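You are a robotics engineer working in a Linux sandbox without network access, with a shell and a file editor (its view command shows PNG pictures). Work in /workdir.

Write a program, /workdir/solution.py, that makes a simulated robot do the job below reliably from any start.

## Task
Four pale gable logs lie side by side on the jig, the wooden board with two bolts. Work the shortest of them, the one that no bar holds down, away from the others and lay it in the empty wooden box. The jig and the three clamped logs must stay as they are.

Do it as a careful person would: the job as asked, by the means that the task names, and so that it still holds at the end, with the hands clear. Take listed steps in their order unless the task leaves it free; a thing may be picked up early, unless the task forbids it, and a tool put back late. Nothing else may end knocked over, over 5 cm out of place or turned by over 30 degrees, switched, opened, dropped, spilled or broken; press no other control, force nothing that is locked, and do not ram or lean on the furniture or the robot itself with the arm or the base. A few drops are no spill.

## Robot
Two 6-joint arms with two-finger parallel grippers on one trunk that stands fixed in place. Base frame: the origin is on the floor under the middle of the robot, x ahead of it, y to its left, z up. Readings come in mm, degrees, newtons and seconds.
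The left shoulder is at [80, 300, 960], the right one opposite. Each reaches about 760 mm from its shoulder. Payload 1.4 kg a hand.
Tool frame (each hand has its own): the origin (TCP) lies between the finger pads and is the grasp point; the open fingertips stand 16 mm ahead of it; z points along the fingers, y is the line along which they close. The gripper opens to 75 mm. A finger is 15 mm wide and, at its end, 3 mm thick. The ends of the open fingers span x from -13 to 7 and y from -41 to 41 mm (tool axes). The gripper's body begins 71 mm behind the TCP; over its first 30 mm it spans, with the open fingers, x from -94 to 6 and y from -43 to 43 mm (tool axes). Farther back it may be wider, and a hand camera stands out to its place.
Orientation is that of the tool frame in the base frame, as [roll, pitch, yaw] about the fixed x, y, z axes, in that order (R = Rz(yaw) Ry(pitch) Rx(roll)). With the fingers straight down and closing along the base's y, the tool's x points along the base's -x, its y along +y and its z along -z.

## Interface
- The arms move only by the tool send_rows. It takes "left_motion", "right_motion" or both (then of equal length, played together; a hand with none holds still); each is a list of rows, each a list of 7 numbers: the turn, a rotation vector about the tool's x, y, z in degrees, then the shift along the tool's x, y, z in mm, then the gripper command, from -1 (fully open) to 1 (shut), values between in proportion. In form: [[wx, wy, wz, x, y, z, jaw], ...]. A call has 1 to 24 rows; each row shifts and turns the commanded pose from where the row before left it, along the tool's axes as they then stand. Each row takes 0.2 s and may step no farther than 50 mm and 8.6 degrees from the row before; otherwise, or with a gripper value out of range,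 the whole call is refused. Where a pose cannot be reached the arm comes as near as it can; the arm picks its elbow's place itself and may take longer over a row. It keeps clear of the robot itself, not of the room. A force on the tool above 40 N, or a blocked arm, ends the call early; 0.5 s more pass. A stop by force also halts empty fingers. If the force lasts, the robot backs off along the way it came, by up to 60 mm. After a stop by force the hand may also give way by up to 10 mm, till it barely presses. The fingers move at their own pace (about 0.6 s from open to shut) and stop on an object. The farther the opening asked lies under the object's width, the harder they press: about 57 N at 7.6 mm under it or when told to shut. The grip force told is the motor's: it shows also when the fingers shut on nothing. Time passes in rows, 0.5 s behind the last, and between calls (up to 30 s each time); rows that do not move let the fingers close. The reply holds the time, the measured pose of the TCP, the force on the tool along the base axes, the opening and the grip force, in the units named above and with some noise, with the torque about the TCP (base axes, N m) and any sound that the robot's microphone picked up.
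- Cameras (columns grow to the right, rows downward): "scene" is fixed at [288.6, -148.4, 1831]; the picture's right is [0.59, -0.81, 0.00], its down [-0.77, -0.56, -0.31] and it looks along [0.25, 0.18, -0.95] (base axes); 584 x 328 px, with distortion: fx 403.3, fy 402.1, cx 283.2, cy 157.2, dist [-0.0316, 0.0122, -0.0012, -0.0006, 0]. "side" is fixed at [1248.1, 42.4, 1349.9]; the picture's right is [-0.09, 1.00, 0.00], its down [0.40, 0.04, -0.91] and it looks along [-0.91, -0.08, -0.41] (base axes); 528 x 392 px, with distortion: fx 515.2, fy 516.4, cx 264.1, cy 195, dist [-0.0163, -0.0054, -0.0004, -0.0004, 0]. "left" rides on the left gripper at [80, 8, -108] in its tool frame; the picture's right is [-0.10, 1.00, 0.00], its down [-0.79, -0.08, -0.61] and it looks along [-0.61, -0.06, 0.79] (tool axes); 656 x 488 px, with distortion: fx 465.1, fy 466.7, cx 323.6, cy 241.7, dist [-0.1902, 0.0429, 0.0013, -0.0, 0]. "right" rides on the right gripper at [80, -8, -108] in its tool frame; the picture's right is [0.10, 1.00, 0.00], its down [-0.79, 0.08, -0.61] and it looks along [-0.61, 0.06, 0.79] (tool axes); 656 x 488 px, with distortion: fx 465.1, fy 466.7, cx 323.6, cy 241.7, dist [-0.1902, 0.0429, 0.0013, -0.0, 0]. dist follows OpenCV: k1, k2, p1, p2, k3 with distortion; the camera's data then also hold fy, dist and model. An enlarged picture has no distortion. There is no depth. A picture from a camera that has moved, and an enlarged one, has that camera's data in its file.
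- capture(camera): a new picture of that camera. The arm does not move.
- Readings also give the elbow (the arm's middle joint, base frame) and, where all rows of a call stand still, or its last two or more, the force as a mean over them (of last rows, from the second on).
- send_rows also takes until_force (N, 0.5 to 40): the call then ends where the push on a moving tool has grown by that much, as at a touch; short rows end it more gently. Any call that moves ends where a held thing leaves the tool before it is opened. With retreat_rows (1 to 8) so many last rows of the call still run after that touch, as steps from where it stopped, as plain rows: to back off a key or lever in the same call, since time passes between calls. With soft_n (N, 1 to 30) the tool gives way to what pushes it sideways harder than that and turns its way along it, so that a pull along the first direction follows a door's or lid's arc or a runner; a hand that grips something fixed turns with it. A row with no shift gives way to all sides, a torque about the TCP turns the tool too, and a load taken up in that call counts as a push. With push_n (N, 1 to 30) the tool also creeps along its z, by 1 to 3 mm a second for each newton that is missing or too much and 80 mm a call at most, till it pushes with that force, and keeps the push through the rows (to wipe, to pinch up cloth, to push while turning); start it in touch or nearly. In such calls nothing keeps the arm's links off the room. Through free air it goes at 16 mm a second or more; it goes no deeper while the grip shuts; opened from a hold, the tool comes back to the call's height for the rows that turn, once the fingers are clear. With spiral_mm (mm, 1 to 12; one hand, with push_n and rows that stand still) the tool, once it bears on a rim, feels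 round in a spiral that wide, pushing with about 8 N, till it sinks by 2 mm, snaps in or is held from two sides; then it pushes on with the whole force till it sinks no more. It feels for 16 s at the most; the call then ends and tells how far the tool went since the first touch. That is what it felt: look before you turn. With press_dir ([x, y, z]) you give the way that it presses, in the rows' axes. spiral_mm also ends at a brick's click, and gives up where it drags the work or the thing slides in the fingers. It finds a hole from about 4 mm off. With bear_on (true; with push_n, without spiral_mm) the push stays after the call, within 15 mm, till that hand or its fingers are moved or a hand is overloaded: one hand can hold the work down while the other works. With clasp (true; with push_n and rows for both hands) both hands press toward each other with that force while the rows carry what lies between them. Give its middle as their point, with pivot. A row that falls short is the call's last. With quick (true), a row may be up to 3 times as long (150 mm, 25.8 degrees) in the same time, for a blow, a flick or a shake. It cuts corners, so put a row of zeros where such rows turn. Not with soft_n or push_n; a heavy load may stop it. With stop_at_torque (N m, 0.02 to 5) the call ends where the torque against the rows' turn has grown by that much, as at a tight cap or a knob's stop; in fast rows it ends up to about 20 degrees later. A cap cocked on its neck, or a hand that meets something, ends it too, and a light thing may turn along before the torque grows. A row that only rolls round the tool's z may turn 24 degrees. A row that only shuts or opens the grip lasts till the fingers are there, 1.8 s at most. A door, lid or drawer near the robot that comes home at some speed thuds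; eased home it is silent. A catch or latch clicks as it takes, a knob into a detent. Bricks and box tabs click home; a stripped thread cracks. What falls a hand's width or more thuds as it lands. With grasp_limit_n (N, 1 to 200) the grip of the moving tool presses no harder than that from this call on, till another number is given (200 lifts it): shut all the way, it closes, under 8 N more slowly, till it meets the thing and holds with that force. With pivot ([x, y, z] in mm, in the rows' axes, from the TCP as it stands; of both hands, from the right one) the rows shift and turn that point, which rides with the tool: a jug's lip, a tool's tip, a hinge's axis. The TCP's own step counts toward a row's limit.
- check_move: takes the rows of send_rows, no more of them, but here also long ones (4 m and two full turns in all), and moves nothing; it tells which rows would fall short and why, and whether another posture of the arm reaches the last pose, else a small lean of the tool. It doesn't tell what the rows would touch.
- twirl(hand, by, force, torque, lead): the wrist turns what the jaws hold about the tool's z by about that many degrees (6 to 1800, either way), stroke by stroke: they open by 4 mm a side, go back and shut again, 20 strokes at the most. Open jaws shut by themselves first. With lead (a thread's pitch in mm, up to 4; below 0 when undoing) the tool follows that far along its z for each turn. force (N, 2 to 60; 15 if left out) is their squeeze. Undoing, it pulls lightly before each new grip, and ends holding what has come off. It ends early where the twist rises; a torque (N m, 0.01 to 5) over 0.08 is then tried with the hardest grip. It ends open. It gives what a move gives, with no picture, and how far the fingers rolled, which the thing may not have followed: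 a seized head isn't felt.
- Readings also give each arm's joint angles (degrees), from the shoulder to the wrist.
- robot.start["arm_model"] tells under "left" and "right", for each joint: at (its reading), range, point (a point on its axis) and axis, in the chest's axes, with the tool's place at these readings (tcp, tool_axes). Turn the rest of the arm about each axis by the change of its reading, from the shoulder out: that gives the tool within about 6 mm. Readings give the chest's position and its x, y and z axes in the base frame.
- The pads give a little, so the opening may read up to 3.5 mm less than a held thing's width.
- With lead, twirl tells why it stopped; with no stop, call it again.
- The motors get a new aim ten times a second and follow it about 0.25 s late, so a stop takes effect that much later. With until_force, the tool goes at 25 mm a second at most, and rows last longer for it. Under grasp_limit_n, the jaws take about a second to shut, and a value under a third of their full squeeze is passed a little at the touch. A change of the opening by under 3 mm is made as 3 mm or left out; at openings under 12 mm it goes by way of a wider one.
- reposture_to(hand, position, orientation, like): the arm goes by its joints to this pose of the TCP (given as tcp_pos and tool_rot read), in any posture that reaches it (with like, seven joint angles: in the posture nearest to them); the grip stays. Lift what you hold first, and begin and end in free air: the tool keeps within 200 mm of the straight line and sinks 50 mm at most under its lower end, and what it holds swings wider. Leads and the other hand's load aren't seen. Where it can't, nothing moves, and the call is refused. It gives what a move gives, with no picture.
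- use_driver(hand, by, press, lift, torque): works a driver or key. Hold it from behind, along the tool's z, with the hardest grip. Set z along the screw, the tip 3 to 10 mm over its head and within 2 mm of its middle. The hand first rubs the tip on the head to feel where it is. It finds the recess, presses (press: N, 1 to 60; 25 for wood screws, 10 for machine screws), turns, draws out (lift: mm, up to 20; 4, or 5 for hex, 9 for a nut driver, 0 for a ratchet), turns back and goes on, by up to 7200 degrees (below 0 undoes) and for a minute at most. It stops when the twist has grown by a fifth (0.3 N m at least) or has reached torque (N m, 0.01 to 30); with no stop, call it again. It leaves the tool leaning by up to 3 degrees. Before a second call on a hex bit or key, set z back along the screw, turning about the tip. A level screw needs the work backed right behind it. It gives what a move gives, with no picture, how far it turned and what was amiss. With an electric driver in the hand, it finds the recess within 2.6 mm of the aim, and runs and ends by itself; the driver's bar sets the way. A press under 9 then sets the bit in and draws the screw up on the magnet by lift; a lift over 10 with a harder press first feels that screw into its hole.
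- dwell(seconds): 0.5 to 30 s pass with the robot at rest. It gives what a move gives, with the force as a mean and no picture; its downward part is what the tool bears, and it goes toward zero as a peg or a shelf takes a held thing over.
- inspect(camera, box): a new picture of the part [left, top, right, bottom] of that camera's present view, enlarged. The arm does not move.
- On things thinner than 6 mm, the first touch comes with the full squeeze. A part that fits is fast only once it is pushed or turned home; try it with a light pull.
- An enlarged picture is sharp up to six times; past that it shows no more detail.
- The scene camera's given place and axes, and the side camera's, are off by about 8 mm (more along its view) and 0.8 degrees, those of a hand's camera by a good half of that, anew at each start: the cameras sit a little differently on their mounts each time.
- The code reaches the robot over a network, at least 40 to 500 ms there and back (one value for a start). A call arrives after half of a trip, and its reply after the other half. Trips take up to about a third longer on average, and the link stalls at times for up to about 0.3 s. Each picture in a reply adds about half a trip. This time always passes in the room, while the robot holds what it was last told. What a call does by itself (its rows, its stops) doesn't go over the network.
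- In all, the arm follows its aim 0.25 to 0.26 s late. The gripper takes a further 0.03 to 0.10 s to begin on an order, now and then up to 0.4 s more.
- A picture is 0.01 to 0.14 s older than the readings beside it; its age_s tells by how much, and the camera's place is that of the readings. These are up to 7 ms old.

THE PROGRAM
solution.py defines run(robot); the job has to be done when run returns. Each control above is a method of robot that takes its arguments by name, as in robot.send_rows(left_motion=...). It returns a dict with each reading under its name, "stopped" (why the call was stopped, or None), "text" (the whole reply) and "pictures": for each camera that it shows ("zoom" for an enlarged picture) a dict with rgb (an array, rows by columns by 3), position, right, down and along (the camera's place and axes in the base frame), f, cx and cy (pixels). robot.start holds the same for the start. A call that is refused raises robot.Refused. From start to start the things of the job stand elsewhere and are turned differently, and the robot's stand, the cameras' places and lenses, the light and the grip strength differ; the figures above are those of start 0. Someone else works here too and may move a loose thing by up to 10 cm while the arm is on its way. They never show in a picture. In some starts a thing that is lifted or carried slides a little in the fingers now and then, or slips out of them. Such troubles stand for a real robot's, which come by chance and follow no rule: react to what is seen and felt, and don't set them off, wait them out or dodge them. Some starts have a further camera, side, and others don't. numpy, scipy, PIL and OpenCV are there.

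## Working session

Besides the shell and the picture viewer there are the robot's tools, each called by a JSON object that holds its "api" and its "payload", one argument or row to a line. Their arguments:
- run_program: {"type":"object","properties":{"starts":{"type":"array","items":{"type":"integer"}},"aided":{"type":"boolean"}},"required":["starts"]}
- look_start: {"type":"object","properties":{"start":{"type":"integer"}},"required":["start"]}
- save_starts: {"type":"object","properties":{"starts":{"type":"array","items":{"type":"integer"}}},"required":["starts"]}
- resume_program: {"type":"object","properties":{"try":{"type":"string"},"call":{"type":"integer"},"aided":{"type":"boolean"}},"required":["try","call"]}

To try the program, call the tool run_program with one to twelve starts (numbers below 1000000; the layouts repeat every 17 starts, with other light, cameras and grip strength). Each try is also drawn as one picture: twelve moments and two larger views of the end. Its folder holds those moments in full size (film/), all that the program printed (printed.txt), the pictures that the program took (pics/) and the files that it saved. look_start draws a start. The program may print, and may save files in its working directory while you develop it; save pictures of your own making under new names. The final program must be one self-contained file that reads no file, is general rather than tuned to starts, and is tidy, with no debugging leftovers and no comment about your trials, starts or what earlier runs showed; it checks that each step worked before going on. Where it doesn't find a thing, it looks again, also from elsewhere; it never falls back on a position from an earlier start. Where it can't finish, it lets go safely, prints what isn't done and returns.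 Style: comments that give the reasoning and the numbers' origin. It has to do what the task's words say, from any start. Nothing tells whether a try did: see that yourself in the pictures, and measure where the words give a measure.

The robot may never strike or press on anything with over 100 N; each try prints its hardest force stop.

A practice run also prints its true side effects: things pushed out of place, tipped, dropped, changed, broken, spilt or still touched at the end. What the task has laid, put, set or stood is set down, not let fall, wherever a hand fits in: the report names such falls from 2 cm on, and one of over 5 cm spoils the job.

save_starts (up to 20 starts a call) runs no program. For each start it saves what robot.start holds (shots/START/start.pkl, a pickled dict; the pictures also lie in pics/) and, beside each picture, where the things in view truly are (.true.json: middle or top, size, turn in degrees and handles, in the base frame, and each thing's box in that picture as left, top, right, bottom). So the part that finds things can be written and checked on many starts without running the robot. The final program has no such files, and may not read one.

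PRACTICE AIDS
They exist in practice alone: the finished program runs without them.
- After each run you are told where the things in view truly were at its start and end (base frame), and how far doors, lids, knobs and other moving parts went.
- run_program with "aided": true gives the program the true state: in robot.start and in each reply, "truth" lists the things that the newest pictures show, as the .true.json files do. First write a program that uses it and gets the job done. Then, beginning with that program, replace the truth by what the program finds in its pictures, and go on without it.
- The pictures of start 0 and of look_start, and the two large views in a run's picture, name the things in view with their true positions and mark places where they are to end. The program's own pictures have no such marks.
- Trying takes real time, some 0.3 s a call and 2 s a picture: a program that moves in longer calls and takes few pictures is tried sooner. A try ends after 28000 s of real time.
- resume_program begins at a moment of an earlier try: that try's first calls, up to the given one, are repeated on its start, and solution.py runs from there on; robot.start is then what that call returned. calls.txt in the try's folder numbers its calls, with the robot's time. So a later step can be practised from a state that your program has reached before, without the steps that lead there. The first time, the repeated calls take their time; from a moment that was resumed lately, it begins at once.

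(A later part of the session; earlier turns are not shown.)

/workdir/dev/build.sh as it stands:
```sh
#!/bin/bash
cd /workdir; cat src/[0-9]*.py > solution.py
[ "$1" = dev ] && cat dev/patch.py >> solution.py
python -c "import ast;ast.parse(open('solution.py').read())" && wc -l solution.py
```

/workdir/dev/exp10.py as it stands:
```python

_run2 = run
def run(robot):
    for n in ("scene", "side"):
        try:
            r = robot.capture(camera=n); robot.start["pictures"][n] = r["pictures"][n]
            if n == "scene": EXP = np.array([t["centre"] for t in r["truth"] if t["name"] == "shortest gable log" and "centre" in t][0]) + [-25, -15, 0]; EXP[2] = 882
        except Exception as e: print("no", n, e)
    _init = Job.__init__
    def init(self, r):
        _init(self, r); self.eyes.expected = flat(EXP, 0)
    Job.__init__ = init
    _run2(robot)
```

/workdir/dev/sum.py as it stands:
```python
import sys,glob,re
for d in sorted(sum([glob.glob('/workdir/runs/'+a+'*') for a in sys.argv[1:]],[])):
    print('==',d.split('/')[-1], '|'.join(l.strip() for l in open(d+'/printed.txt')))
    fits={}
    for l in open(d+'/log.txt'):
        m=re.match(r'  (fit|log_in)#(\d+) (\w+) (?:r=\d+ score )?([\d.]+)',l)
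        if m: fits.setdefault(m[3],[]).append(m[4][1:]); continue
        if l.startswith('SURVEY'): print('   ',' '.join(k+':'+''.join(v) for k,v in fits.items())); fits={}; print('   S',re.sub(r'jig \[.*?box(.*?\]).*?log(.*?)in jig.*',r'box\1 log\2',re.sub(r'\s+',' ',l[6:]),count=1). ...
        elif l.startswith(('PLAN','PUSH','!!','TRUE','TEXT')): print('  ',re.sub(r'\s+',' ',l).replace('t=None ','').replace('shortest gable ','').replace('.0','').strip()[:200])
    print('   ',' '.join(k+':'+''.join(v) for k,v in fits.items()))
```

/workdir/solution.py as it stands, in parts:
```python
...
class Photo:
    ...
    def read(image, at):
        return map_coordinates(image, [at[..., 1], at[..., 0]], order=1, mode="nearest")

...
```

```bash
cd /workdir && python dev/sum.py 052 053 055 | cut -c1-200; sed -i 's/^def run(robot):/def run(robot):\n    EXP = [540, 45, 877]/' dev/exp10.py; dev/build.sh dev && cat dev/exp10.py >> solution.py
```

```text
== 052_start3019 The shortest log lies in the box.
   TRUE log [652, -184, 912] 175 35 [875, 948]
   TRUE kit box [641, -127, 900] 77 0 [870, 930]
    FING:.80.91 JIG:.72 BOX:.70.73 scene:.75
   S box [ 628.4 -127.3 870. ] log [ 639.6 -184.2 913.2] [ -3. -32.5 -6. ]
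   PLAN (13.4, 'right', -6, -2, 38, '[ 628.9 -164.4 882. ] [ 0. 0. 56.8]') roll 0
   TRUE log [641, -172, 950] -120 40 [909, 990]
   TRUE log [642, -171, 919] -121 38 [879, 958]
   TRUE log [643, -174, 882] -123 0 [875, 889]
    hBOX:.67.59.55.59.69 LOG:.76.76.68.28.44 BOX:.60.69.74.79 JIG:.73 scene:.80
   S box [ 628.6 -127.4 870. ] log [ 629.9 -173.8 882. ] [ 0. 0. 56.2]
    
== 053_start3023 The shortest log lies in the box.
   TRUE log [658, -153, 912] 1 93 [875, 948]
   TRUE kit box [675, -161, 900] 98 0 [870, 930]
    FING:.87.89 JIG:.73.00.74.72.72 BOX:.67.75.65.79.79.78.64.63.64 scene:.55.51.39.29.42.10 side:.59.22.42.26.64
   S box [ 660.7 -139.7 870. ] log [ 637. -130.3 914.8] [ 0. -32.5 -175.2]
   PLAN (7.8, 'right', 5, -2, 38, '[ 667.2 -187.2 884.4] [0. 0. 7.7]') roll 0
   TRUE log [685, -213, 951] 7 91 [918, 983]
   TRUE log [686, -210, 918] 7 90 [884, 952]
   TRUE log [694, -206, 885] 7 90 [875, 894]
   TRUE kit box [677, -158, 900] 98 0 [870, 930]
    hBOXJIG:.67 LOGe:.72.56.61.26.51 hBOX:.65.61.58.52 BOX:.58.59.65.75.67.75.00.75.66.64.64 JIG:.73.00.73.74.72 scene:.78.79.78.38.13.42 side:.54.45.26.46.43
   S box [ 662.8 -136.5 870. ] log [ 675.1 -184.9 884.4] [0. 0. 7.7]
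    
== 055_start3016 The shortest log lies in the box.
   TRUE log [567, 26, 877] 2 180 [870, 884]
   TRUE kit box [628, -59, 900] -1 0 [870, 930]
    FING:.74.86 JIG:.72 BOX:.81.83 scene:.88
   S box [623.2 -47.7 870. ] log [560.9 36.3 877. ] [ 0. 0. -177.7]
   PUSH left [560.9 36.3 877. ] [0. 0. 2.3] [62.4 4. 11.3] [-162.1 32.7 -170.1]
   TRUE log [550, 23, 877] 2 180 [870, 884]
    hBOXJIG:.59.56.59 LOG:.72.73.72 JIG:.72 BOX:.81.83 scene:.91
   S box [623.3 -47.8 870. ] log [544.7 33.6 877. ] [0. 0. 2.3]
   PUSH left [544.7 33.6 877. ] [0. 0. 2.3] [62.4 4. 11.3] [-162.1 32.7 -170.1]
   TRUE log [533, 22, 877] 1 180 [870, 884]
    hBOXJIG:.61.61.59 LOG:.68.67.64 JIG:.71 BOX:.81.83 scene:.87
   S box [623.3 -47.8 870. ] log [526.8 32.6 877. ] [0. 0. 2.2]
   PLAN (3.6, 'right', 2, -36, 38, '[623.3 -47.8 882. ] [0. 0. 0.1]') roll -15
   TRUE log [625, -53, 954] 1 178 [946, 963]
   TRUE log [629, -61, 915] -1 179 [907, 923]
   TRUE log [632, -60, 882] -1 180 [875, 889]
    hBOXJIG:.57.54.56 LOG:.68.54.58.76.64 hBOX:.66.55 BOX:.65.56.81.83 JIG:.72 scene:.90
   S box [623.3 -48. 870. ] log [627. -48.7 882. ] [ 0. 0. -0.3]
    
1439 solution.py
```

{"api": "resume_program", "payload": {
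  "try": "051_start3016",
  "call": 189,
  "aided": true
}}

```text
start 3016: the program ran to its end; ended at 554 s after 96 calls; force stops 0; side effects: none; picture: runs/056_start3016/film.png
truly, at the start (base frame, mm): shortest gable log middle [586.0, 221.0, 887.0], turned -60.0 degrees; kit box top [628.0, -59.0, 875.0], turned -1.0 degrees; short gable log middle [602.0, 231.0, 888.0], turned -60.0 degrees; long gable log middle [619.0, 241.0, 890.0], turned -60.0 degrees; longest gable log middle [636.0, 251.0, 891.0], turned -60.0 degrees; long hold-down bar middle [659.0, 247.0, 906.0], turned -33.0 degrees; left wing nut middle [661.0, 245.0, 921.0], turned -90.0 degrees; small parts jig middle [667.0, 280.0, 905.0], turned -90.0 degrees; heel block middle [665.0, 121.0, 893.0], turned -60.0 degrees; heel block middle [717.0, 211.0, 897.0], turned -120.0 degrees; kit box middle [628.0, -59.0, 900.0], turned -1.0 degrees; sanding block middle [800.0, -320.0, 885.0], turned -82.0 degrees; eraser middle [785.0, 440.0, 876.0], turned -102.0 degrees; pine offcut middle [791.0, -140.0, 877.0], turned -133.0 degrees; pine offcut middle [800.0, -95.0, 877.0], turned -9.0 degrees
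truly, at the end (base frame, mm): shortest gable log middle [607.0, -49.0, 882.0], turned 9.0 degrees; kit box top [628.0, -59.0, 875.0], turned -1.0 degrees; short gable log middle [602.0, 231.0, 888.0], turned -59.0 degrees; long gable log middle [619.0, 241.0, 890.0], turned -60.0 degrees; longest gable log middle [636.0, 251.0, 891.0], turned -60.0 degrees; left wing nut middle [661.0, 245.0, 921.0], turned -90.0 degrees; long hold-down bar middle [659.0, 247.0, 906.0], turned -33.0 degrees; small parts jig middle [667.0, 280.0, 905.0], turned -90.0 degrees; heel block middle [664.0, 121.0, 893.0], turned -60.0 degrees; heel block middle [717.0, 211.0, 897.0], turned -120.0 degrees; kit box middle [628.0, -59.0, 900.0], turned -1.0 degrees
no scene list index out of range
The shortest log lies in the box.
```

{"api": "resume_program", "payload": {
  "try": "041_start3004",
  "call": 74,
  "aided": true
}}

```text
start 3004: the program ran to its end; ended at 294 s after 85 calls; force stops 0; side effects: none; picture: runs/057_start3004/film.png
truly, at the start (base frame, mm): shortest gable log middle [536.0, 171.0, 887.0], turned -60.0 degrees; kit box top [547.0, -150.0, 875.0], turned -92.0 degrees; short gable log middle [552.0, 181.0, 888.0], turned -60.0 degrees; long gable log middle [569.0, 191.0, 890.0], turned -60.0 degrees; longest gable log middle [586.0, 201.0, 891.0], turned -60.0 degrees; small parts jig middle [617.0, 230.0, 905.0], turned -90.0 degrees; long hold-down bar middle [609.0, 197.0, 906.0], turned -33.0 degrees; left wing nut middle [611.0, 195.0, 921.0], turned -90.0 degrees; kit box middle [547.0, -150.0, 900.0], turned -92.0 degrees; heel block middle [667.0, 161.0, 897.0], turned -120.0 degrees; heel block middle [615.0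, 71.0, 893.0], turned -60.0 degrees; eraser middle [735.0, 390.0, 876.0], turned -102.0 degrees; sanding block middle [750.0, -370.0, 885.0], turned -82.0 degrees
truly, at the end (base frame, mm): shortest gable log middle [556.0, -173.0, 882.0], turned 78.0 degrees; kit box top [547.0, -150.0, 875.0], turned -92.0 degrees; short gable log middle [552.0, 181.0, 888.0], turned -60.0 degrees; long gable log middle [569.0, 191.0, 890.0], turned -60.0 degrees; longest gable log middle [586.0, 201.0, 891.0], turned -60.0 degrees; kit box middle [547.0, -150.0, 900.0], turned -92.0 degrees; left wing nut middle [611.0, 196.0, 921.0], turned -90.0 degrees; long hold-down bar middle [609.0, 198.0, 906.0], turned -33.0 degrees; small parts jig middle [617.0, 230.0, 905.0], turned -90.0 degrees; heel block middle [667.0, 161.0, 897.0], turned -120.0 degrees; heel block middle [614.0, 71.0, 893.0], turned -60.0 degrees
The shortest log lies in the box.
```

```bash
cd /workdir && python dev/sum.py 056 057 | cut -c1-200; mkdir -p dev/src_v9 && cp src/*.py dev/src_v9/; dev/build.sh dev && cat dev/exp6.py >> solution.py
```

```text
== 056_start3016 no scene list index out of range|The shortest log lies in the box.
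    FING:.74.86 JIG:.72 BOX:.81.82 scene:.86
   S box [623.3 -47.5 870. ] log [557.6 48.6 877. ] [ 0. 0. 16.5]
   PLAN (5.1, 'left', 16, 20, 25, '[516. 120. 877.] [ 0. 0. 60.]') roll -15
   TRUE log [538, 101, 918] 58 174 [910, 927]
   TRUE kit box [628, -59, 900] -1 0 [870, 930]
    hBOXJIG:.67.67.61 LOG:.81.73.75.78 hJIG:.47 JIG:.72.70 BOX:.81 scene:.84
   S box [623.3 -47.6 870. ] log [518.4 119.9 877. ] [ 0. 0. 59.8]
   PLAN (14.9, 'right', 60, -2, 38, '[599.3 -38.6 882. ] [ 0. 0. 10.]') roll 0
   TRUE log [600, -42, 955] 10 178 [947, 964]
   TRUE log [604, -51, 916] 9 180 [909, 924]
   TRUE log [607, -49, 882] 9 180 [875, 889]
    hJIGBOX:.53.56.59 LOG:.72.71.79.71.71 hBOX:.62.55 BOX:.62.55.81.84 JIG:.71 scene:.86
   S box [623.3 -47.6 870. ] log [601.7 -37.7 882. ] [0. 0. 9.8]
    
== 057_start3004 The shortest log lies in the box.
   TRUE log [564, -2, 877] 0 0 [870, 884]
   TRUE kit box [547, -150, 900] -92 0 [870, 930]
    FING:.84.91 JIG:.76 BOX:.83.82 scene:.90
   S box [ 553.2 -141.1 870. ] log [570.2 8. 877. ] [ 0. 0. 179.9]
   PLAN (4.6, 'left', 0, -2, 30, '[492. 40. 877.] [ 0. 0. -12.]') roll -15
   TRUE log [483, 37, 911] -12 2 [903, 920]
   TRUE log [488, 28, 877] -13 0 [870, 884]
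    hBOXJIG:.69.62.59 LOG:.73.72.70.78 hJIGBOX:.67 JIG:.76.77 BOX:.83 scene:.83
   S box [ 553.2 -141.1 870. ] log [493.2 36.7 877. ] [ 0. 0. -12.]
   PLAN (20.6, 'right', -12, -2, 38, '[ 561.6 -165.3 882. ] [ 0. 0. 78.5]') roll 0
   TRUE log [554, -178, 949] 78 2 [939, 958]
   TRUE log [555, -174, 919] 78 1 [911, 927]
   TRUE log [556, -173, 882] 78 0 [875, 889]
    hJIGBOX:.70.65.65 LOG:.88.73.68.81.76 hBOX:.69.67 BOX:.69.69.83.82 JIG:.77 scene:.83
   S box [ 553.2 -141. 870. ] log [ 561.9 -164.4 882. ] [ 0. 0. 78.6]
    
1439 solution.py
```

{"api": "run_program", "payload": {
  "starts": [3019,3016,3023,3024,3025,3027,3028,3031],
  "aided": true
}}

```text
start 3019: the program ran to its end; ended at 329 s after 172 calls; force stops 0; side effects: none; picture: runs/058_start3019/film.png
truly, at the start (base frame, mm): shortest gable log middle [586.0, 171.0, 887.0], turned -60.0 degrees; kit box top [641.0, -127.0, 875.0], turned 77.0 degrees; short gable log middle [602.0, 181.0, 888.0], turned -60.0 degrees; long gable log middle [619.0, 191.0, 890.0], turned -60.0 degrees; longest gable log middle [636.0, 201.0, 891.0], turned -60.0 degrees; long hold-down bar middle [659.0, 197.0, 906.0], turned -33.0 degrees; small parts jig middle [667.0, 230.0, 905.0], turned -90.0 degrees; left wing nut middle [661.0, 195.0, 921.0], turned -90.0 degrees; kit box middle [641.0, -127.0, 900.0], turned 77.0 degrees; heel block middle [717.0, 161.0, 897.0], turned -120.0 degrees; heel block middle [665.0, 71.0, 893.0], turned -60.0 degrees; sanding block middle [800.0, -370.0, 885.0], turned -82.0 degrees; pine offcut middle [791.0, -190.0, 877.0], turned -133.0 degrees; pine offcut middle [800.0, -145.0, 877.0], turned -9.0 degrees; pine offcut middle [794.0,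 -100.0, 877.0], turned -125.0 degrees
truly, at the end (base frame, mm): shortest gable log middle [643.0, -166.0, 882.0], turned -124.0 degrees; kit box top [641.0, -127.0, 875.0], turned 77.0 degrees; short gable log middle [603.0, 181.0, 888.0], turned -60.0 degrees; long gable log middle [619.0, 191.0, 890.0], turned -60.0 degrees; longest gable log middle [636.0, 201.0, 891.0], turned -60.0 degrees; long hold-down bar middle [659.0, 197.0, 906.0], turned -33.0 degrees; left wing nut middle [661.0, 195.0, 921.0], turned -90.0 degrees; small parts jig middle [667.0, 230.0, 905.0], turned -90.0 degrees; kit box middle [641.0, -127.0, 900.0], turned 77.0 degrees
Setback: fake slip 1
Setback: fake slip 2
Setback: fake slip 3
Setback: the box is not where it was seen
The shortest log lies in the box.

start 3016: the program ran to its end; ended at 379 s after 210 calls; force stops 0; side effects: none; picture: runs/058_start3016/film.png
truly, at the start (base frame, mm): shortest gable log middle [586.0, 221.0, 887.0], turned -60.0 degrees; kit box top [628.0, -59.0, 875.0], turned -1.0 degrees; short gable log middle [602.0, 231.0, 888.0], turned -60.0 degrees; long gable log middle [619.0, 241.0, 890.0], turned -60.0 degrees; longest gable log middle [636.0, 251.0, 891.0], turned -60.0 degrees; long hold-down bar middle [659.0, 247.0, 906.0], turned -33.0 degrees; left wing nut middle [661.0, 245.0, 921.0], turned -90.0 degrees; small parts jig middle [667.0, 280.0, 905.0], turned -90.0 degrees; heel block middle [665.0, 121.0, 893.0], turned -60.0 degrees; heel block middle [717.0, 211.0, 897.0], turned -120.0 degrees; kit box middle [628.0, -59.0, 900.0], turned -1.0 degrees; sanding block middle [800.0, -320.0, 885.0], turned -82.0 degrees; eraser middle [785.0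, 440.0, 876.0], turned -102.0 degrees; pine offcut middle [791.0, -140.0, 877.0], turned -133.0 degrees; pine offcut middle [800.0, -95.0, 877.0], turned -9.0 degrees
truly, at the end (base frame, mm): shortest gable log middle [593.0, -57.0, 882.0], turned 9.0 degrees; kit box top [628.0, -59.0, 875.0], turned -1.0 degrees; short gable log middle [602.0, 231.0, 888.0], turned -60.0 degrees; long gable log middle [619.0, 241.0, 890.0], turned -60.0 degrees; longest gable log middle [636.0, 251.0, 891.0], turned -60.0 degrees; long hold-down bar middle [659.0, 248.0, 906.0], turned -33.0 degrees; left wing nut middle [661.0, 245.0, 921.0], turned -90.0 degrees; small parts jig middle [667.0, 280.0, 905.0], turned -90.0 degrees; heel block middle [664.0, 121.0, 893.0], turned -60.0 degrees; heel block middle [717.0, 211.0, 897.0], turned -120.0 degrees; kit box middle [628.0, -59.0, 900.0], turned -1.0 degrees
Setback: fake slip 1
Setback: fake slip 2
Setback: fake slip 3
Setback: the box is not where it was seen
The shortest log lies in the box.

start 3023: the program ran to its end; ended at 175 s after 94 calls; force stops 0; side effects: none; picture: runs/058_start3023/film.png
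truly, at the start (base frame, mm): shortest gable log middle [586.0, 171.0, 887.0], turned -60.0 degrees; kit box top [675.0, -161.0, 875.0], turned 98.0 degrees; short gable log middle [602.0, 181.0, 888.0], turned -60.0 degrees; long gable log middle [619.0, 191.0, 890.0], turned -60.0 degrees; longest gable log middle [636.0, 201.0, 891.0], turned -60.0 degrees; long hold-down bar middle [659.0, 197.0, 906.0], turned -33.0 degrees; small parts jig middle [667.0, 230.0, 905.0], turned -90.0 degrees; left wing nut middle [661.0, 195.0, 921.0], turned -90.0 degrees; kit box middle [675.0, -161.0, 900.0], turned 98.0 degrees; heel block middle [717.0, 161.0, 897.0], turned -120.0 degrees; heel block middle [665.0, 71.0, 893.0], turned -60.0 degrees; eraser middle [785.0, 390.0, 876.0], turned -102.0 degrees; sanding block middle [800.0, -370.0, 885.0], turned -82.0 degrees; pine offcut middle [791.0, -190.0, 877.0], turned -133.0 degrees; pine offcut middle [800.0, -145.0, 877.0], turned -9.0 degrees; pine offcut middle [794.0, -100.0, 877.0], turned -125.0 degrees
truly, at the end (base frame, mm): shortest gable log middle [669.0, -173.0, 882.0], turned 35.0 degrees; kit box top [674.0, -161.0, 875.0], turned 98.0 degrees; short gable log middle [603.0, 181.0, 888.0], turned -60.0 degrees; long gable log middle [620.0, 191.0, 890.0], turned -60.0 degrees; longest gable log middle [637.0, 201.0, 891.0], turned -60.0 degrees; long hold-down bar middle [660.0, 198.0, 906.0], turned -33.0 degrees; left wing nut middle [662.0, 196.0, 921.0], turned -90.0 degrees; small parts jig middle [668.0, 230.0, 905.0], turned -90.0 degrees; kit box middle [674.0, -161.0, 900.0], turned 98.0 degrees; heel block middle [718.0, 161.0, 897.0], turned -120.0 degrees; heel block middle [665.0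, 71.0, 893.0], turned -60.0 degrees
Setback: fake slip 1
Setback: fake slip 2
The shortest log lies in the box.

start 3024: the program ran to its end; ended at 172 s after 100 calls; force stops 0; side effects: none; picture: runs/058_start3024/film.png
truly, at the start (base frame, mm): shortest gable log middle [586.0, 121.0, 887.0], turned -60.0 degrees; kit box top [585.0, -218.0, 875.0], turned -95.0 degrees; kit box middle [585.0, -218.0, 900.0], turned -95.0 degrees; short gable log middle [602.0, 131.0, 888.0], turned -60.0 degrees; long gable log middle [619.0, 141.0, 890.0], turned -60.0 degrees; longest gable log middle [636.0, 151.0, 891.0], turned -60.0 degrees; small parts jig middle [667.0, 180.0, 905.0], turned -90.0 degrees; long hold-down bar middle [659.0, 147.0, 906.0], turned -33.0 degrees; left wing nut middle [661.0, 145.0, 921.0], turned -90.0 degrees; heel block middle [717.0, 111.0, 897.0], turned -120.0 degrees; heel block middle [665.0, 21.0, 893.0], turned -60.0 degrees; eraser middle [785.0, 340.0, 876.0], turned -102.0 degrees; pine offcut middle [791.0, -240.0, 877.0], turned -133.0 degrees; pine offcut middle [800.0, -195.0, 877.0], turned -9.0 degrees; sanding block middle [800.0, -420.0, 885.0], turned -82.0 degrees; pine offcut middle [794.0, -150.0, 877.0], turned -125.0 degrees
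truly, at the end (base frame, mm): shortest gable log middle [592.0, -182.0, 882.0], turned 71.0 degrees; kit box top [585.0, -218.0, 875.0], turned -95.0 degrees; kit box middle [585.0, -218.0, 900.0], turned -95.0 degrees; short gable log middle [603.0, 131.0, 888.0], turned -59.0 degrees; long gable log middle [619.0, 141.0, 890.0], turned -59.0 degrees; longest gable log middle [636.0, 151.0, 891.0], turned -60.0 degrees; long hold-down bar middle [659.0, 147.0, 906.0], turned -32.0 degrees; left wing nut middle [661.0, 145.0, 921.0], turned -90.0 degrees; small parts jig middle [667.0, 180.0, 905.0], turned -90.0 degrees
Setback: fake slip 1
Setback: the log is not where it was seen
Setback: fake slip 2
The shortest log lies in the box.

start 3025: the program ran to its end; ended at 468 s after 245 calls; force stops 0; side effects: none; picture: runs/058_start3025/film.png
truly, at the start (base frame, mm): shortest gable log middle [536.0, 171.0, 887.0], turned -60.0 degrees; kit box top [541.0, -108.0, 875.0], turned -119.0 degrees; short gable log middle [552.0, 181.0, 888.0], turned -60.0 degrees; long gable log middle [569.0, 191.0, 890.0], turned -60.0 degrees; longest gable log middle [586.0, 201.0, 891.0], turned -60.0 degrees; small parts jig middle [617.0, 230.0, 905.0], turned -90.0 degrees; long hold-down bar middle [609.0, 197.0, 906.0], turned -33.0 degrees; left wing nut middle [611.0, 195.0, 921.0], turned -90.0 degrees; kit box middle [541.0, -108.0, 900.0], turned -119.0 degrees; heel block middle [667.0, 161.0, 897.0], turned -120.0 degrees; heel block middle [615.0, 71.0, 893.0], turned -60.0 degrees; eraser middle [735.0, 390.0, 876.0], turned -102.0 degrees; sanding block middle [750.0, -370.0, 885.0], turned -82.0 degrees; pine offcut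 middle [741.0, -190.0, 877.0], turned -133.0 degrees; pine offcut middle [750.0, -145.0, 877.0], turned -9.0 degrees; pine offcut middle [744.0, -100.0, 877.0], turned -125.0 degrees
truly, at the end (base frame, mm): shortest gable log middle [532.0, -126.0, 882.0], turned 60.0 degrees; kit box top [541.0, -108.0, 875.0], turned -120.0 degrees; short gable log middle [552.0, 181.0, 888.0], turned -60.0 degrees; long gable log middle [569.0, 191.0, 890.0], turned -60.0 degrees; longest gable log middle [586.0, 201.0, 891.0], turned -60.0 degrees; kit box middle [541.0, -108.0, 900.0], turned -120.0 degrees; long hold-down bar middle [609.0, 198.0, 906.0], turned -33.0 degrees; left wing nut middle [611.0, 195.0, 921.0], turned -90.0 degrees; small parts jig middle [617.0, 230.0, 905.0], turned -90.0 degrees; heel block middle [667.0, 161.0, 897.0], turned -120.0 degrees; heel block middle [614.0, 71.0, 893.0], turned -60.0 degrees; eraser middle [735.0, 390.0, 876.0], turned -102.0 degrees
Setback: fake slip 1
Setback: fake slip 2
Setback: fake slip 3
Setback: the box is not where it was seen
The shortest log lies in the box.

start 3027: the program ran to its end; ended at 276 s after 146 calls; force stops 0; side effects: none; picture: runs/058_start3027/film.png
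truly, at the start (base frame, mm): shortest gable log middle [536.0, 221.0, 887.0], turned -60.0 degrees; kit box top [501.0, -151.0, 875.0], turned 84.0 degrees; short gable log middle [552.0, 231.0, 888.0], turned -60.0 degrees; long gable log middle [569.0, 241.0, 890.0], turned -60.0 degrees; longest gable log middle [586.0, 251.0, 891.0], turned -60.0 degrees; long hold-down bar middle [609.0, 247.0, 906.0], turned -33.0 degrees; left wing nut middle [611.0, 245.0, 921.0], turned -90.0 degrees; small parts jig middle [617.0, 280.0, 905.0], turned -90.0 degrees; kit box middle [501.0, -151.0, 900.0], turned 84.0 degrees; heel block middle [615.0, 121.0, 893.0], turned -60.0 degrees; heel block middle [667.0, 211.0, 897.0], turned -120.0 degrees; sanding block middle [750.0, -320.0, 885.0], turned -82.0 degrees
truly, at the end (base frame, mm): shortest gable log middle [499.0, -175.0, 882.0], turned 84.0 degrees; kit box top [501.0, -151.0, 875.0], turned 84.0 degrees; kit box middle [501.0, -151.0, 900.0], turned 84.0 degrees; short gable log middle [553.0, 231.0, 888.0], turned -59.0 degrees; long gable log middle [569.0, 241.0, 890.0], turned -60.0 degrees; longest gable log middle [586.0, 251.0, 891.0], turned -60.0 degrees; left wing nut middle [611.0, 245.0, 921.0], turned -90.0 degrees; long hold-down bar middle [609.0, 247.0, 906.0], turned -33.0 degrees; small parts jig middle [617.0, 280.0, 905.0], turned -90.0 degrees; heel block middle [667.0, 211.0, 897.0], turned -120.0 degrees; heel block middle [615.0, 121.0, 893.0], turned -60.0 degrees; sanding block middle [750.0, -320.0, 885.0], turned -82.0 degrees
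Setback: fake slip 1
The shortest log lies in the box.

start 3028: the program ran to its end; ended at 258 s after 127 calls; force stops 0; side effects: none; picture: runs/058_start3028/film.png
truly, at the start (base frame, mm): shortest gable log middle [536.0, 121.0, 887.0], turned -60.0 degrees; kit box top [567.0, -278.0, 875.0], turned 10.0 degrees; short gable log middle [552.0, 131.0, 888.0], turned -60.0 degrees; long gable log middle [569.0, 141.0, 890.0], turned -60.0 degrees; longest gable log middle [586.0, 151.0, 891.0], turned -60.0 degrees; small parts jig middle [617.0, 180.0, 905.0], turned -90.0 degrees; long hold-down bar middle [609.0, 147.0, 906.0], turned -33.0 degrees; kit box middle [567.0, -278.0, 900.0], turned 10.0 degrees; left wing nut middle [611.0, 145.0, 921.0], turned -90.0 degrees; heel block middle [667.0, 111.0, 897.0], turned -120.0 degrees; eraser middle [735.0, 340.0, 876.0], turned -102.0 degrees; heel block middle [615.0, 21.0, 893.0], turned -60.0 degrees; pine offcut middle [741.0, -240.0, 877.0], turned -133.0 degrees
truly, at the end (base frame, mm): shortest gable log middle [505.0, -254.0, 885.0], turned 23.0 degrees; kit box top [567.0, -278.0, 875.0], turned 10.0 degrees; kit box middle [567.0, -278.0, 900.0], turned 10.0 degrees; short gable log middle [553.0, 131.0, 888.0], turned -60.0 degrees; long gable log middle [569.0, 141.0, 890.0], turned -60.0 degrees; longest gable log middle [586.0, 151.0, 891.0], turned -60.0 degrees; long hold-down bar middle [609.0, 147.0, 906.0], turned -33.0 degrees; left wing nut middle [611.0, 145.0, 921.0], turned -90.0 degrees; small parts jig middle [617.0, 180.0, 905.0], turned -90.0 degrees
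Setback: fake slip 1
Setback: fake slip 2
The shortest log lies in the box.

start 3031: the program ran to its end; ended at 350 s after 199 calls; force stops 0; side effects: none; picture: runs/058_start3031/film.png
truly, at the start (base frame, mm): shortest gable log middle [536.0, 171.0, 887.0], turned -60.0 degrees; kit box top [552.0, -136.0, 875.0], turned -66.0 degrees; short gable log middle [552.0, 181.0, 888.0], turned -60.0 degrees; long gable log middle [569.0, 191.0, 890.0], turned -60.0 degrees; longest gable log middle [586.0, 201.0, 891.0], turned -60.0 degrees; kit box middle [552.0, -136.0, 900.0], turned -66.0 degrees; small parts jig middle [617.0, 230.0, 905.0], turned -90.0 degrees; long hold-down bar middle [609.0, 197.0, 906.0], turned -33.0 degrees; left wing nut middle [611.0, 195.0, 921.0], turned -90.0 degrees; heel block middle [667.0, 161.0, 897.0], turned -120.0 degrees; heel block middle [615.0, 71.0, 893.0], turned -60.0 degrees; eraser middle [735.0, 390.0, 876.0], turned -102.0 degrees; sanding block middle [750.0, -370.0, 885.0], turned -82.0 degrees; pine offcut middle [741.0, -190.0, 877.0], turned -133.0 degrees; pine offcut middle [750.0, -145.0, 877.0], turned -9.0 degrees; pine offcut middle [744.0, -100.0, 877.0], turned -125.0 degrees
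truly, at the end (base frame, mm): shortest gable log middle [556.0, -116.0, 882.0], turned -56.0 degrees; kit box top [552.0, -136.0, 875.0], turned -67.0 degrees; short gable log middle [552.0, 181.0, 888.0], turned -60.0 degrees; long gable log middle [569.0, 191.0, 890.0], turned -60.0 degrees; kit box middle [552.0, -136.0, 900.0], turned -67.0 degrees; longest gable log middle [586.0, 201.0, 891.0], turned -60.0 degrees; left wing nut middle [611.0, 195.0, 921.0], turned -90.0 degrees; long hold-down bar middle [609.0, 197.0, 906.0], turned -33.0 degrees; small parts jig middle [617.0, 230.0, 905.0], turned -90.0 degrees; heel block middle [667.0, 161.0, 897.0], turned -120.0 degrees; sanding block middle [750.0, -370.0, 885.0], turned -82.0 degrees; heel block middle [614.0, 71.0, 893.0], turned -60.0 degrees
Setback: fake slip 1
Setback: fake slip 2
Setback: fake slip 3
The shortest log lies in the box.
```

```bash
cd /workdir && dev/build.sh && cp solution.py dev/solution_v9.py && md5sum solution.py && awk 'length>120' solution.py | wc -l; grep -n -i -E "trial|earlier|debug|truth|open\(|imwrite|pickle|TODO|\bruns?\b|start [0-9]" solution.py; python -m pyflakes solution.py 2>&1 | head; python dev/t44.py 2>&1 | grep -c CRASH; python - <<'EOF'
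import ast,re
s=open('/workdir/solution.py').read(); t=ast.parse(s)
names=[n.name for n in ast.walk(t) if isinstance(n,(ast.FunctionDef,ast.ClassDef))]+[x.id for n in t.body if isinstance(n,ast.Assign) for g in n.targets for x in ast.walk(g) if isinstance(x,ast.Name)]
print('unused:',[n for n in set(names) if len(re.findall(r'\b'+n+r'\b',s))<2 and not n.startswith('__')])
EOF
sed -n '/^def drawn_aside/,/^def level_poses/p;/def picks/,/def destinations/p;/def plan_push/,/^class Eyes/p' solution.py | head -70
```

```text
1362 solution.py
e6f2e3cb8711203cbd0b733fa690f1c0  solution.py
0
178:# The jig, from the middle of the board's top; x runs across the board, away from the loose log.
316:        run = np.cumsum(np.linalg.norm(self.project(apply(T, at + 0.5 * along)) - self.project(world[seen]), axis=1))
317:        chosen = np.searchsorted(run, np.arange(0, run[-1], max(run[-1] / count, apart)))
1343:def run(robot):
python3.13: No module named pyflakes
0
unused: []
def drawn_aside(logs, roll):
    """Where a rolled hand brings the log by swinging upright about a point just above the box's rim."""
    return logs @ pose([0, -70 * np.sin(np.radians(roll)), 0])


def level_poses(xs, ys, yaws, z=0.0):
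    def picks(self, arm, logs, way_in=WAY_IN, roll=0.0):
        """The margins for gripping the log at these poses, the way in included: [pose, end, grip]."""
        logs = logs[:, None] @ ENDS
        margins = self.ease(arm, backed(self.grips(logs, roll)[..., None, :, :], way_in)).min(-1)
        return np.minimum(margins, self.ease(arm, self.grips(drawn_aside(logs, roll)))) if roll else margins

    def destinations(self, arm, other, grips, detour):
    def plan_push(self, arms):
        """The arm, the log's pose with the end to push as the far one, the tool's pose in its axes,
        and the stroke; or None. The shut fingertips start behind that end, 3.5 mm above what the log lies
        on. Leaning over the log, the fingers meet it 7 mm before their tips would; 7 more keep them clear."""
        length, _, height = self.log_shape.size
        if abs(self.log[2, 0]) > 0.25:
            return None  # a leaning log can't be drawn along
        for roll, stroke in itertools.product([0.0, *ROLLS], STROKES):
            starts = hand_at([length / 2 + 14, 0, 3.5 - height / 2], roll=roll)
            ways = (self.log @ ENDS)[:, None] @ pose(np.outer(np.linspace(0, stroke, 9), [-1, 0, 0]))
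            ahead = self.gap(apply(ways, [[-length / 2, 0, height / 2 - 4]]), sideways=True).min((1, 2))
            room = np.minimum(3 * ahead, self.front_margin(ways[:, -1]) - 15)  # it may veer toward the edge
            tools = np.concatenate([ways[:, :, None] @ starts, ways[:, :1, None] @ backed(starts, WAY_IN[:, None])], 1)
            margins = np.array([soft_min(self.ease(arm, tools, 0).min(1), room[:, None]) for arm in arms])
            if margins.max() > 0:
                arm, end, lean = np.unravel_index(margins.argmax(), margins.shape)
                return arms[arm], ways[end, 0], starts[lean], stroke
        return None


# --------------------------------------------------------------------------- finding the things
WORK_X, WORK_Y = (400, 850), (-520, 520)  # the part of the bench that is searched: what the arms reach
PARKS = {side: pose([310, sign * 370, 990], pointing(sign * 10, 10)) for side, sign in (("left", 1), ("right", -1))}


def travel(bench, arm, goal, load=()):
    """Up, across and down to the goal, no higher than it takes to clear the things. An empty hand
    may be 20 mm off. One with a load has had a close look and is at most 10 off; it stays low,
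    so that a log that slips doesn't fall far."""
    points = np.concatenate([hand_points(arm.width), fingertips(arm.width), np.reshape(load, (-1, 3))])
    lowest, clearance = max(arm.tool[2, 3], goal[2, 3]), 17 if len(load) else 32
    for height in np.arange(lowest, max(lowest + 1, BENCH_Z + 140), 4):
        A, B = (shifted(T, (height - T[2, 3]) * UP) for T in (arm.tool, goal))
        if len(bench.things()) == 2 and bench.gap(apply(between(A, B, 10, 5), points)).min() > clearance:
            break
    arm.move(A, B, goal)
    if not arm.aim_known:
        arm.renew_aim()


def camera_doubt(photo, name):
    """How far a camera is off, in degrees and mm: a fixed one (it has a name) as its data sheet
    says, and by up to 30 mm along its view; a hand's as far as the arm's readings."""
    return (0.8, np.hypot(8, 18 * photo.camera[:3, 2])) if name else (3, 12)


class Eyes:
```

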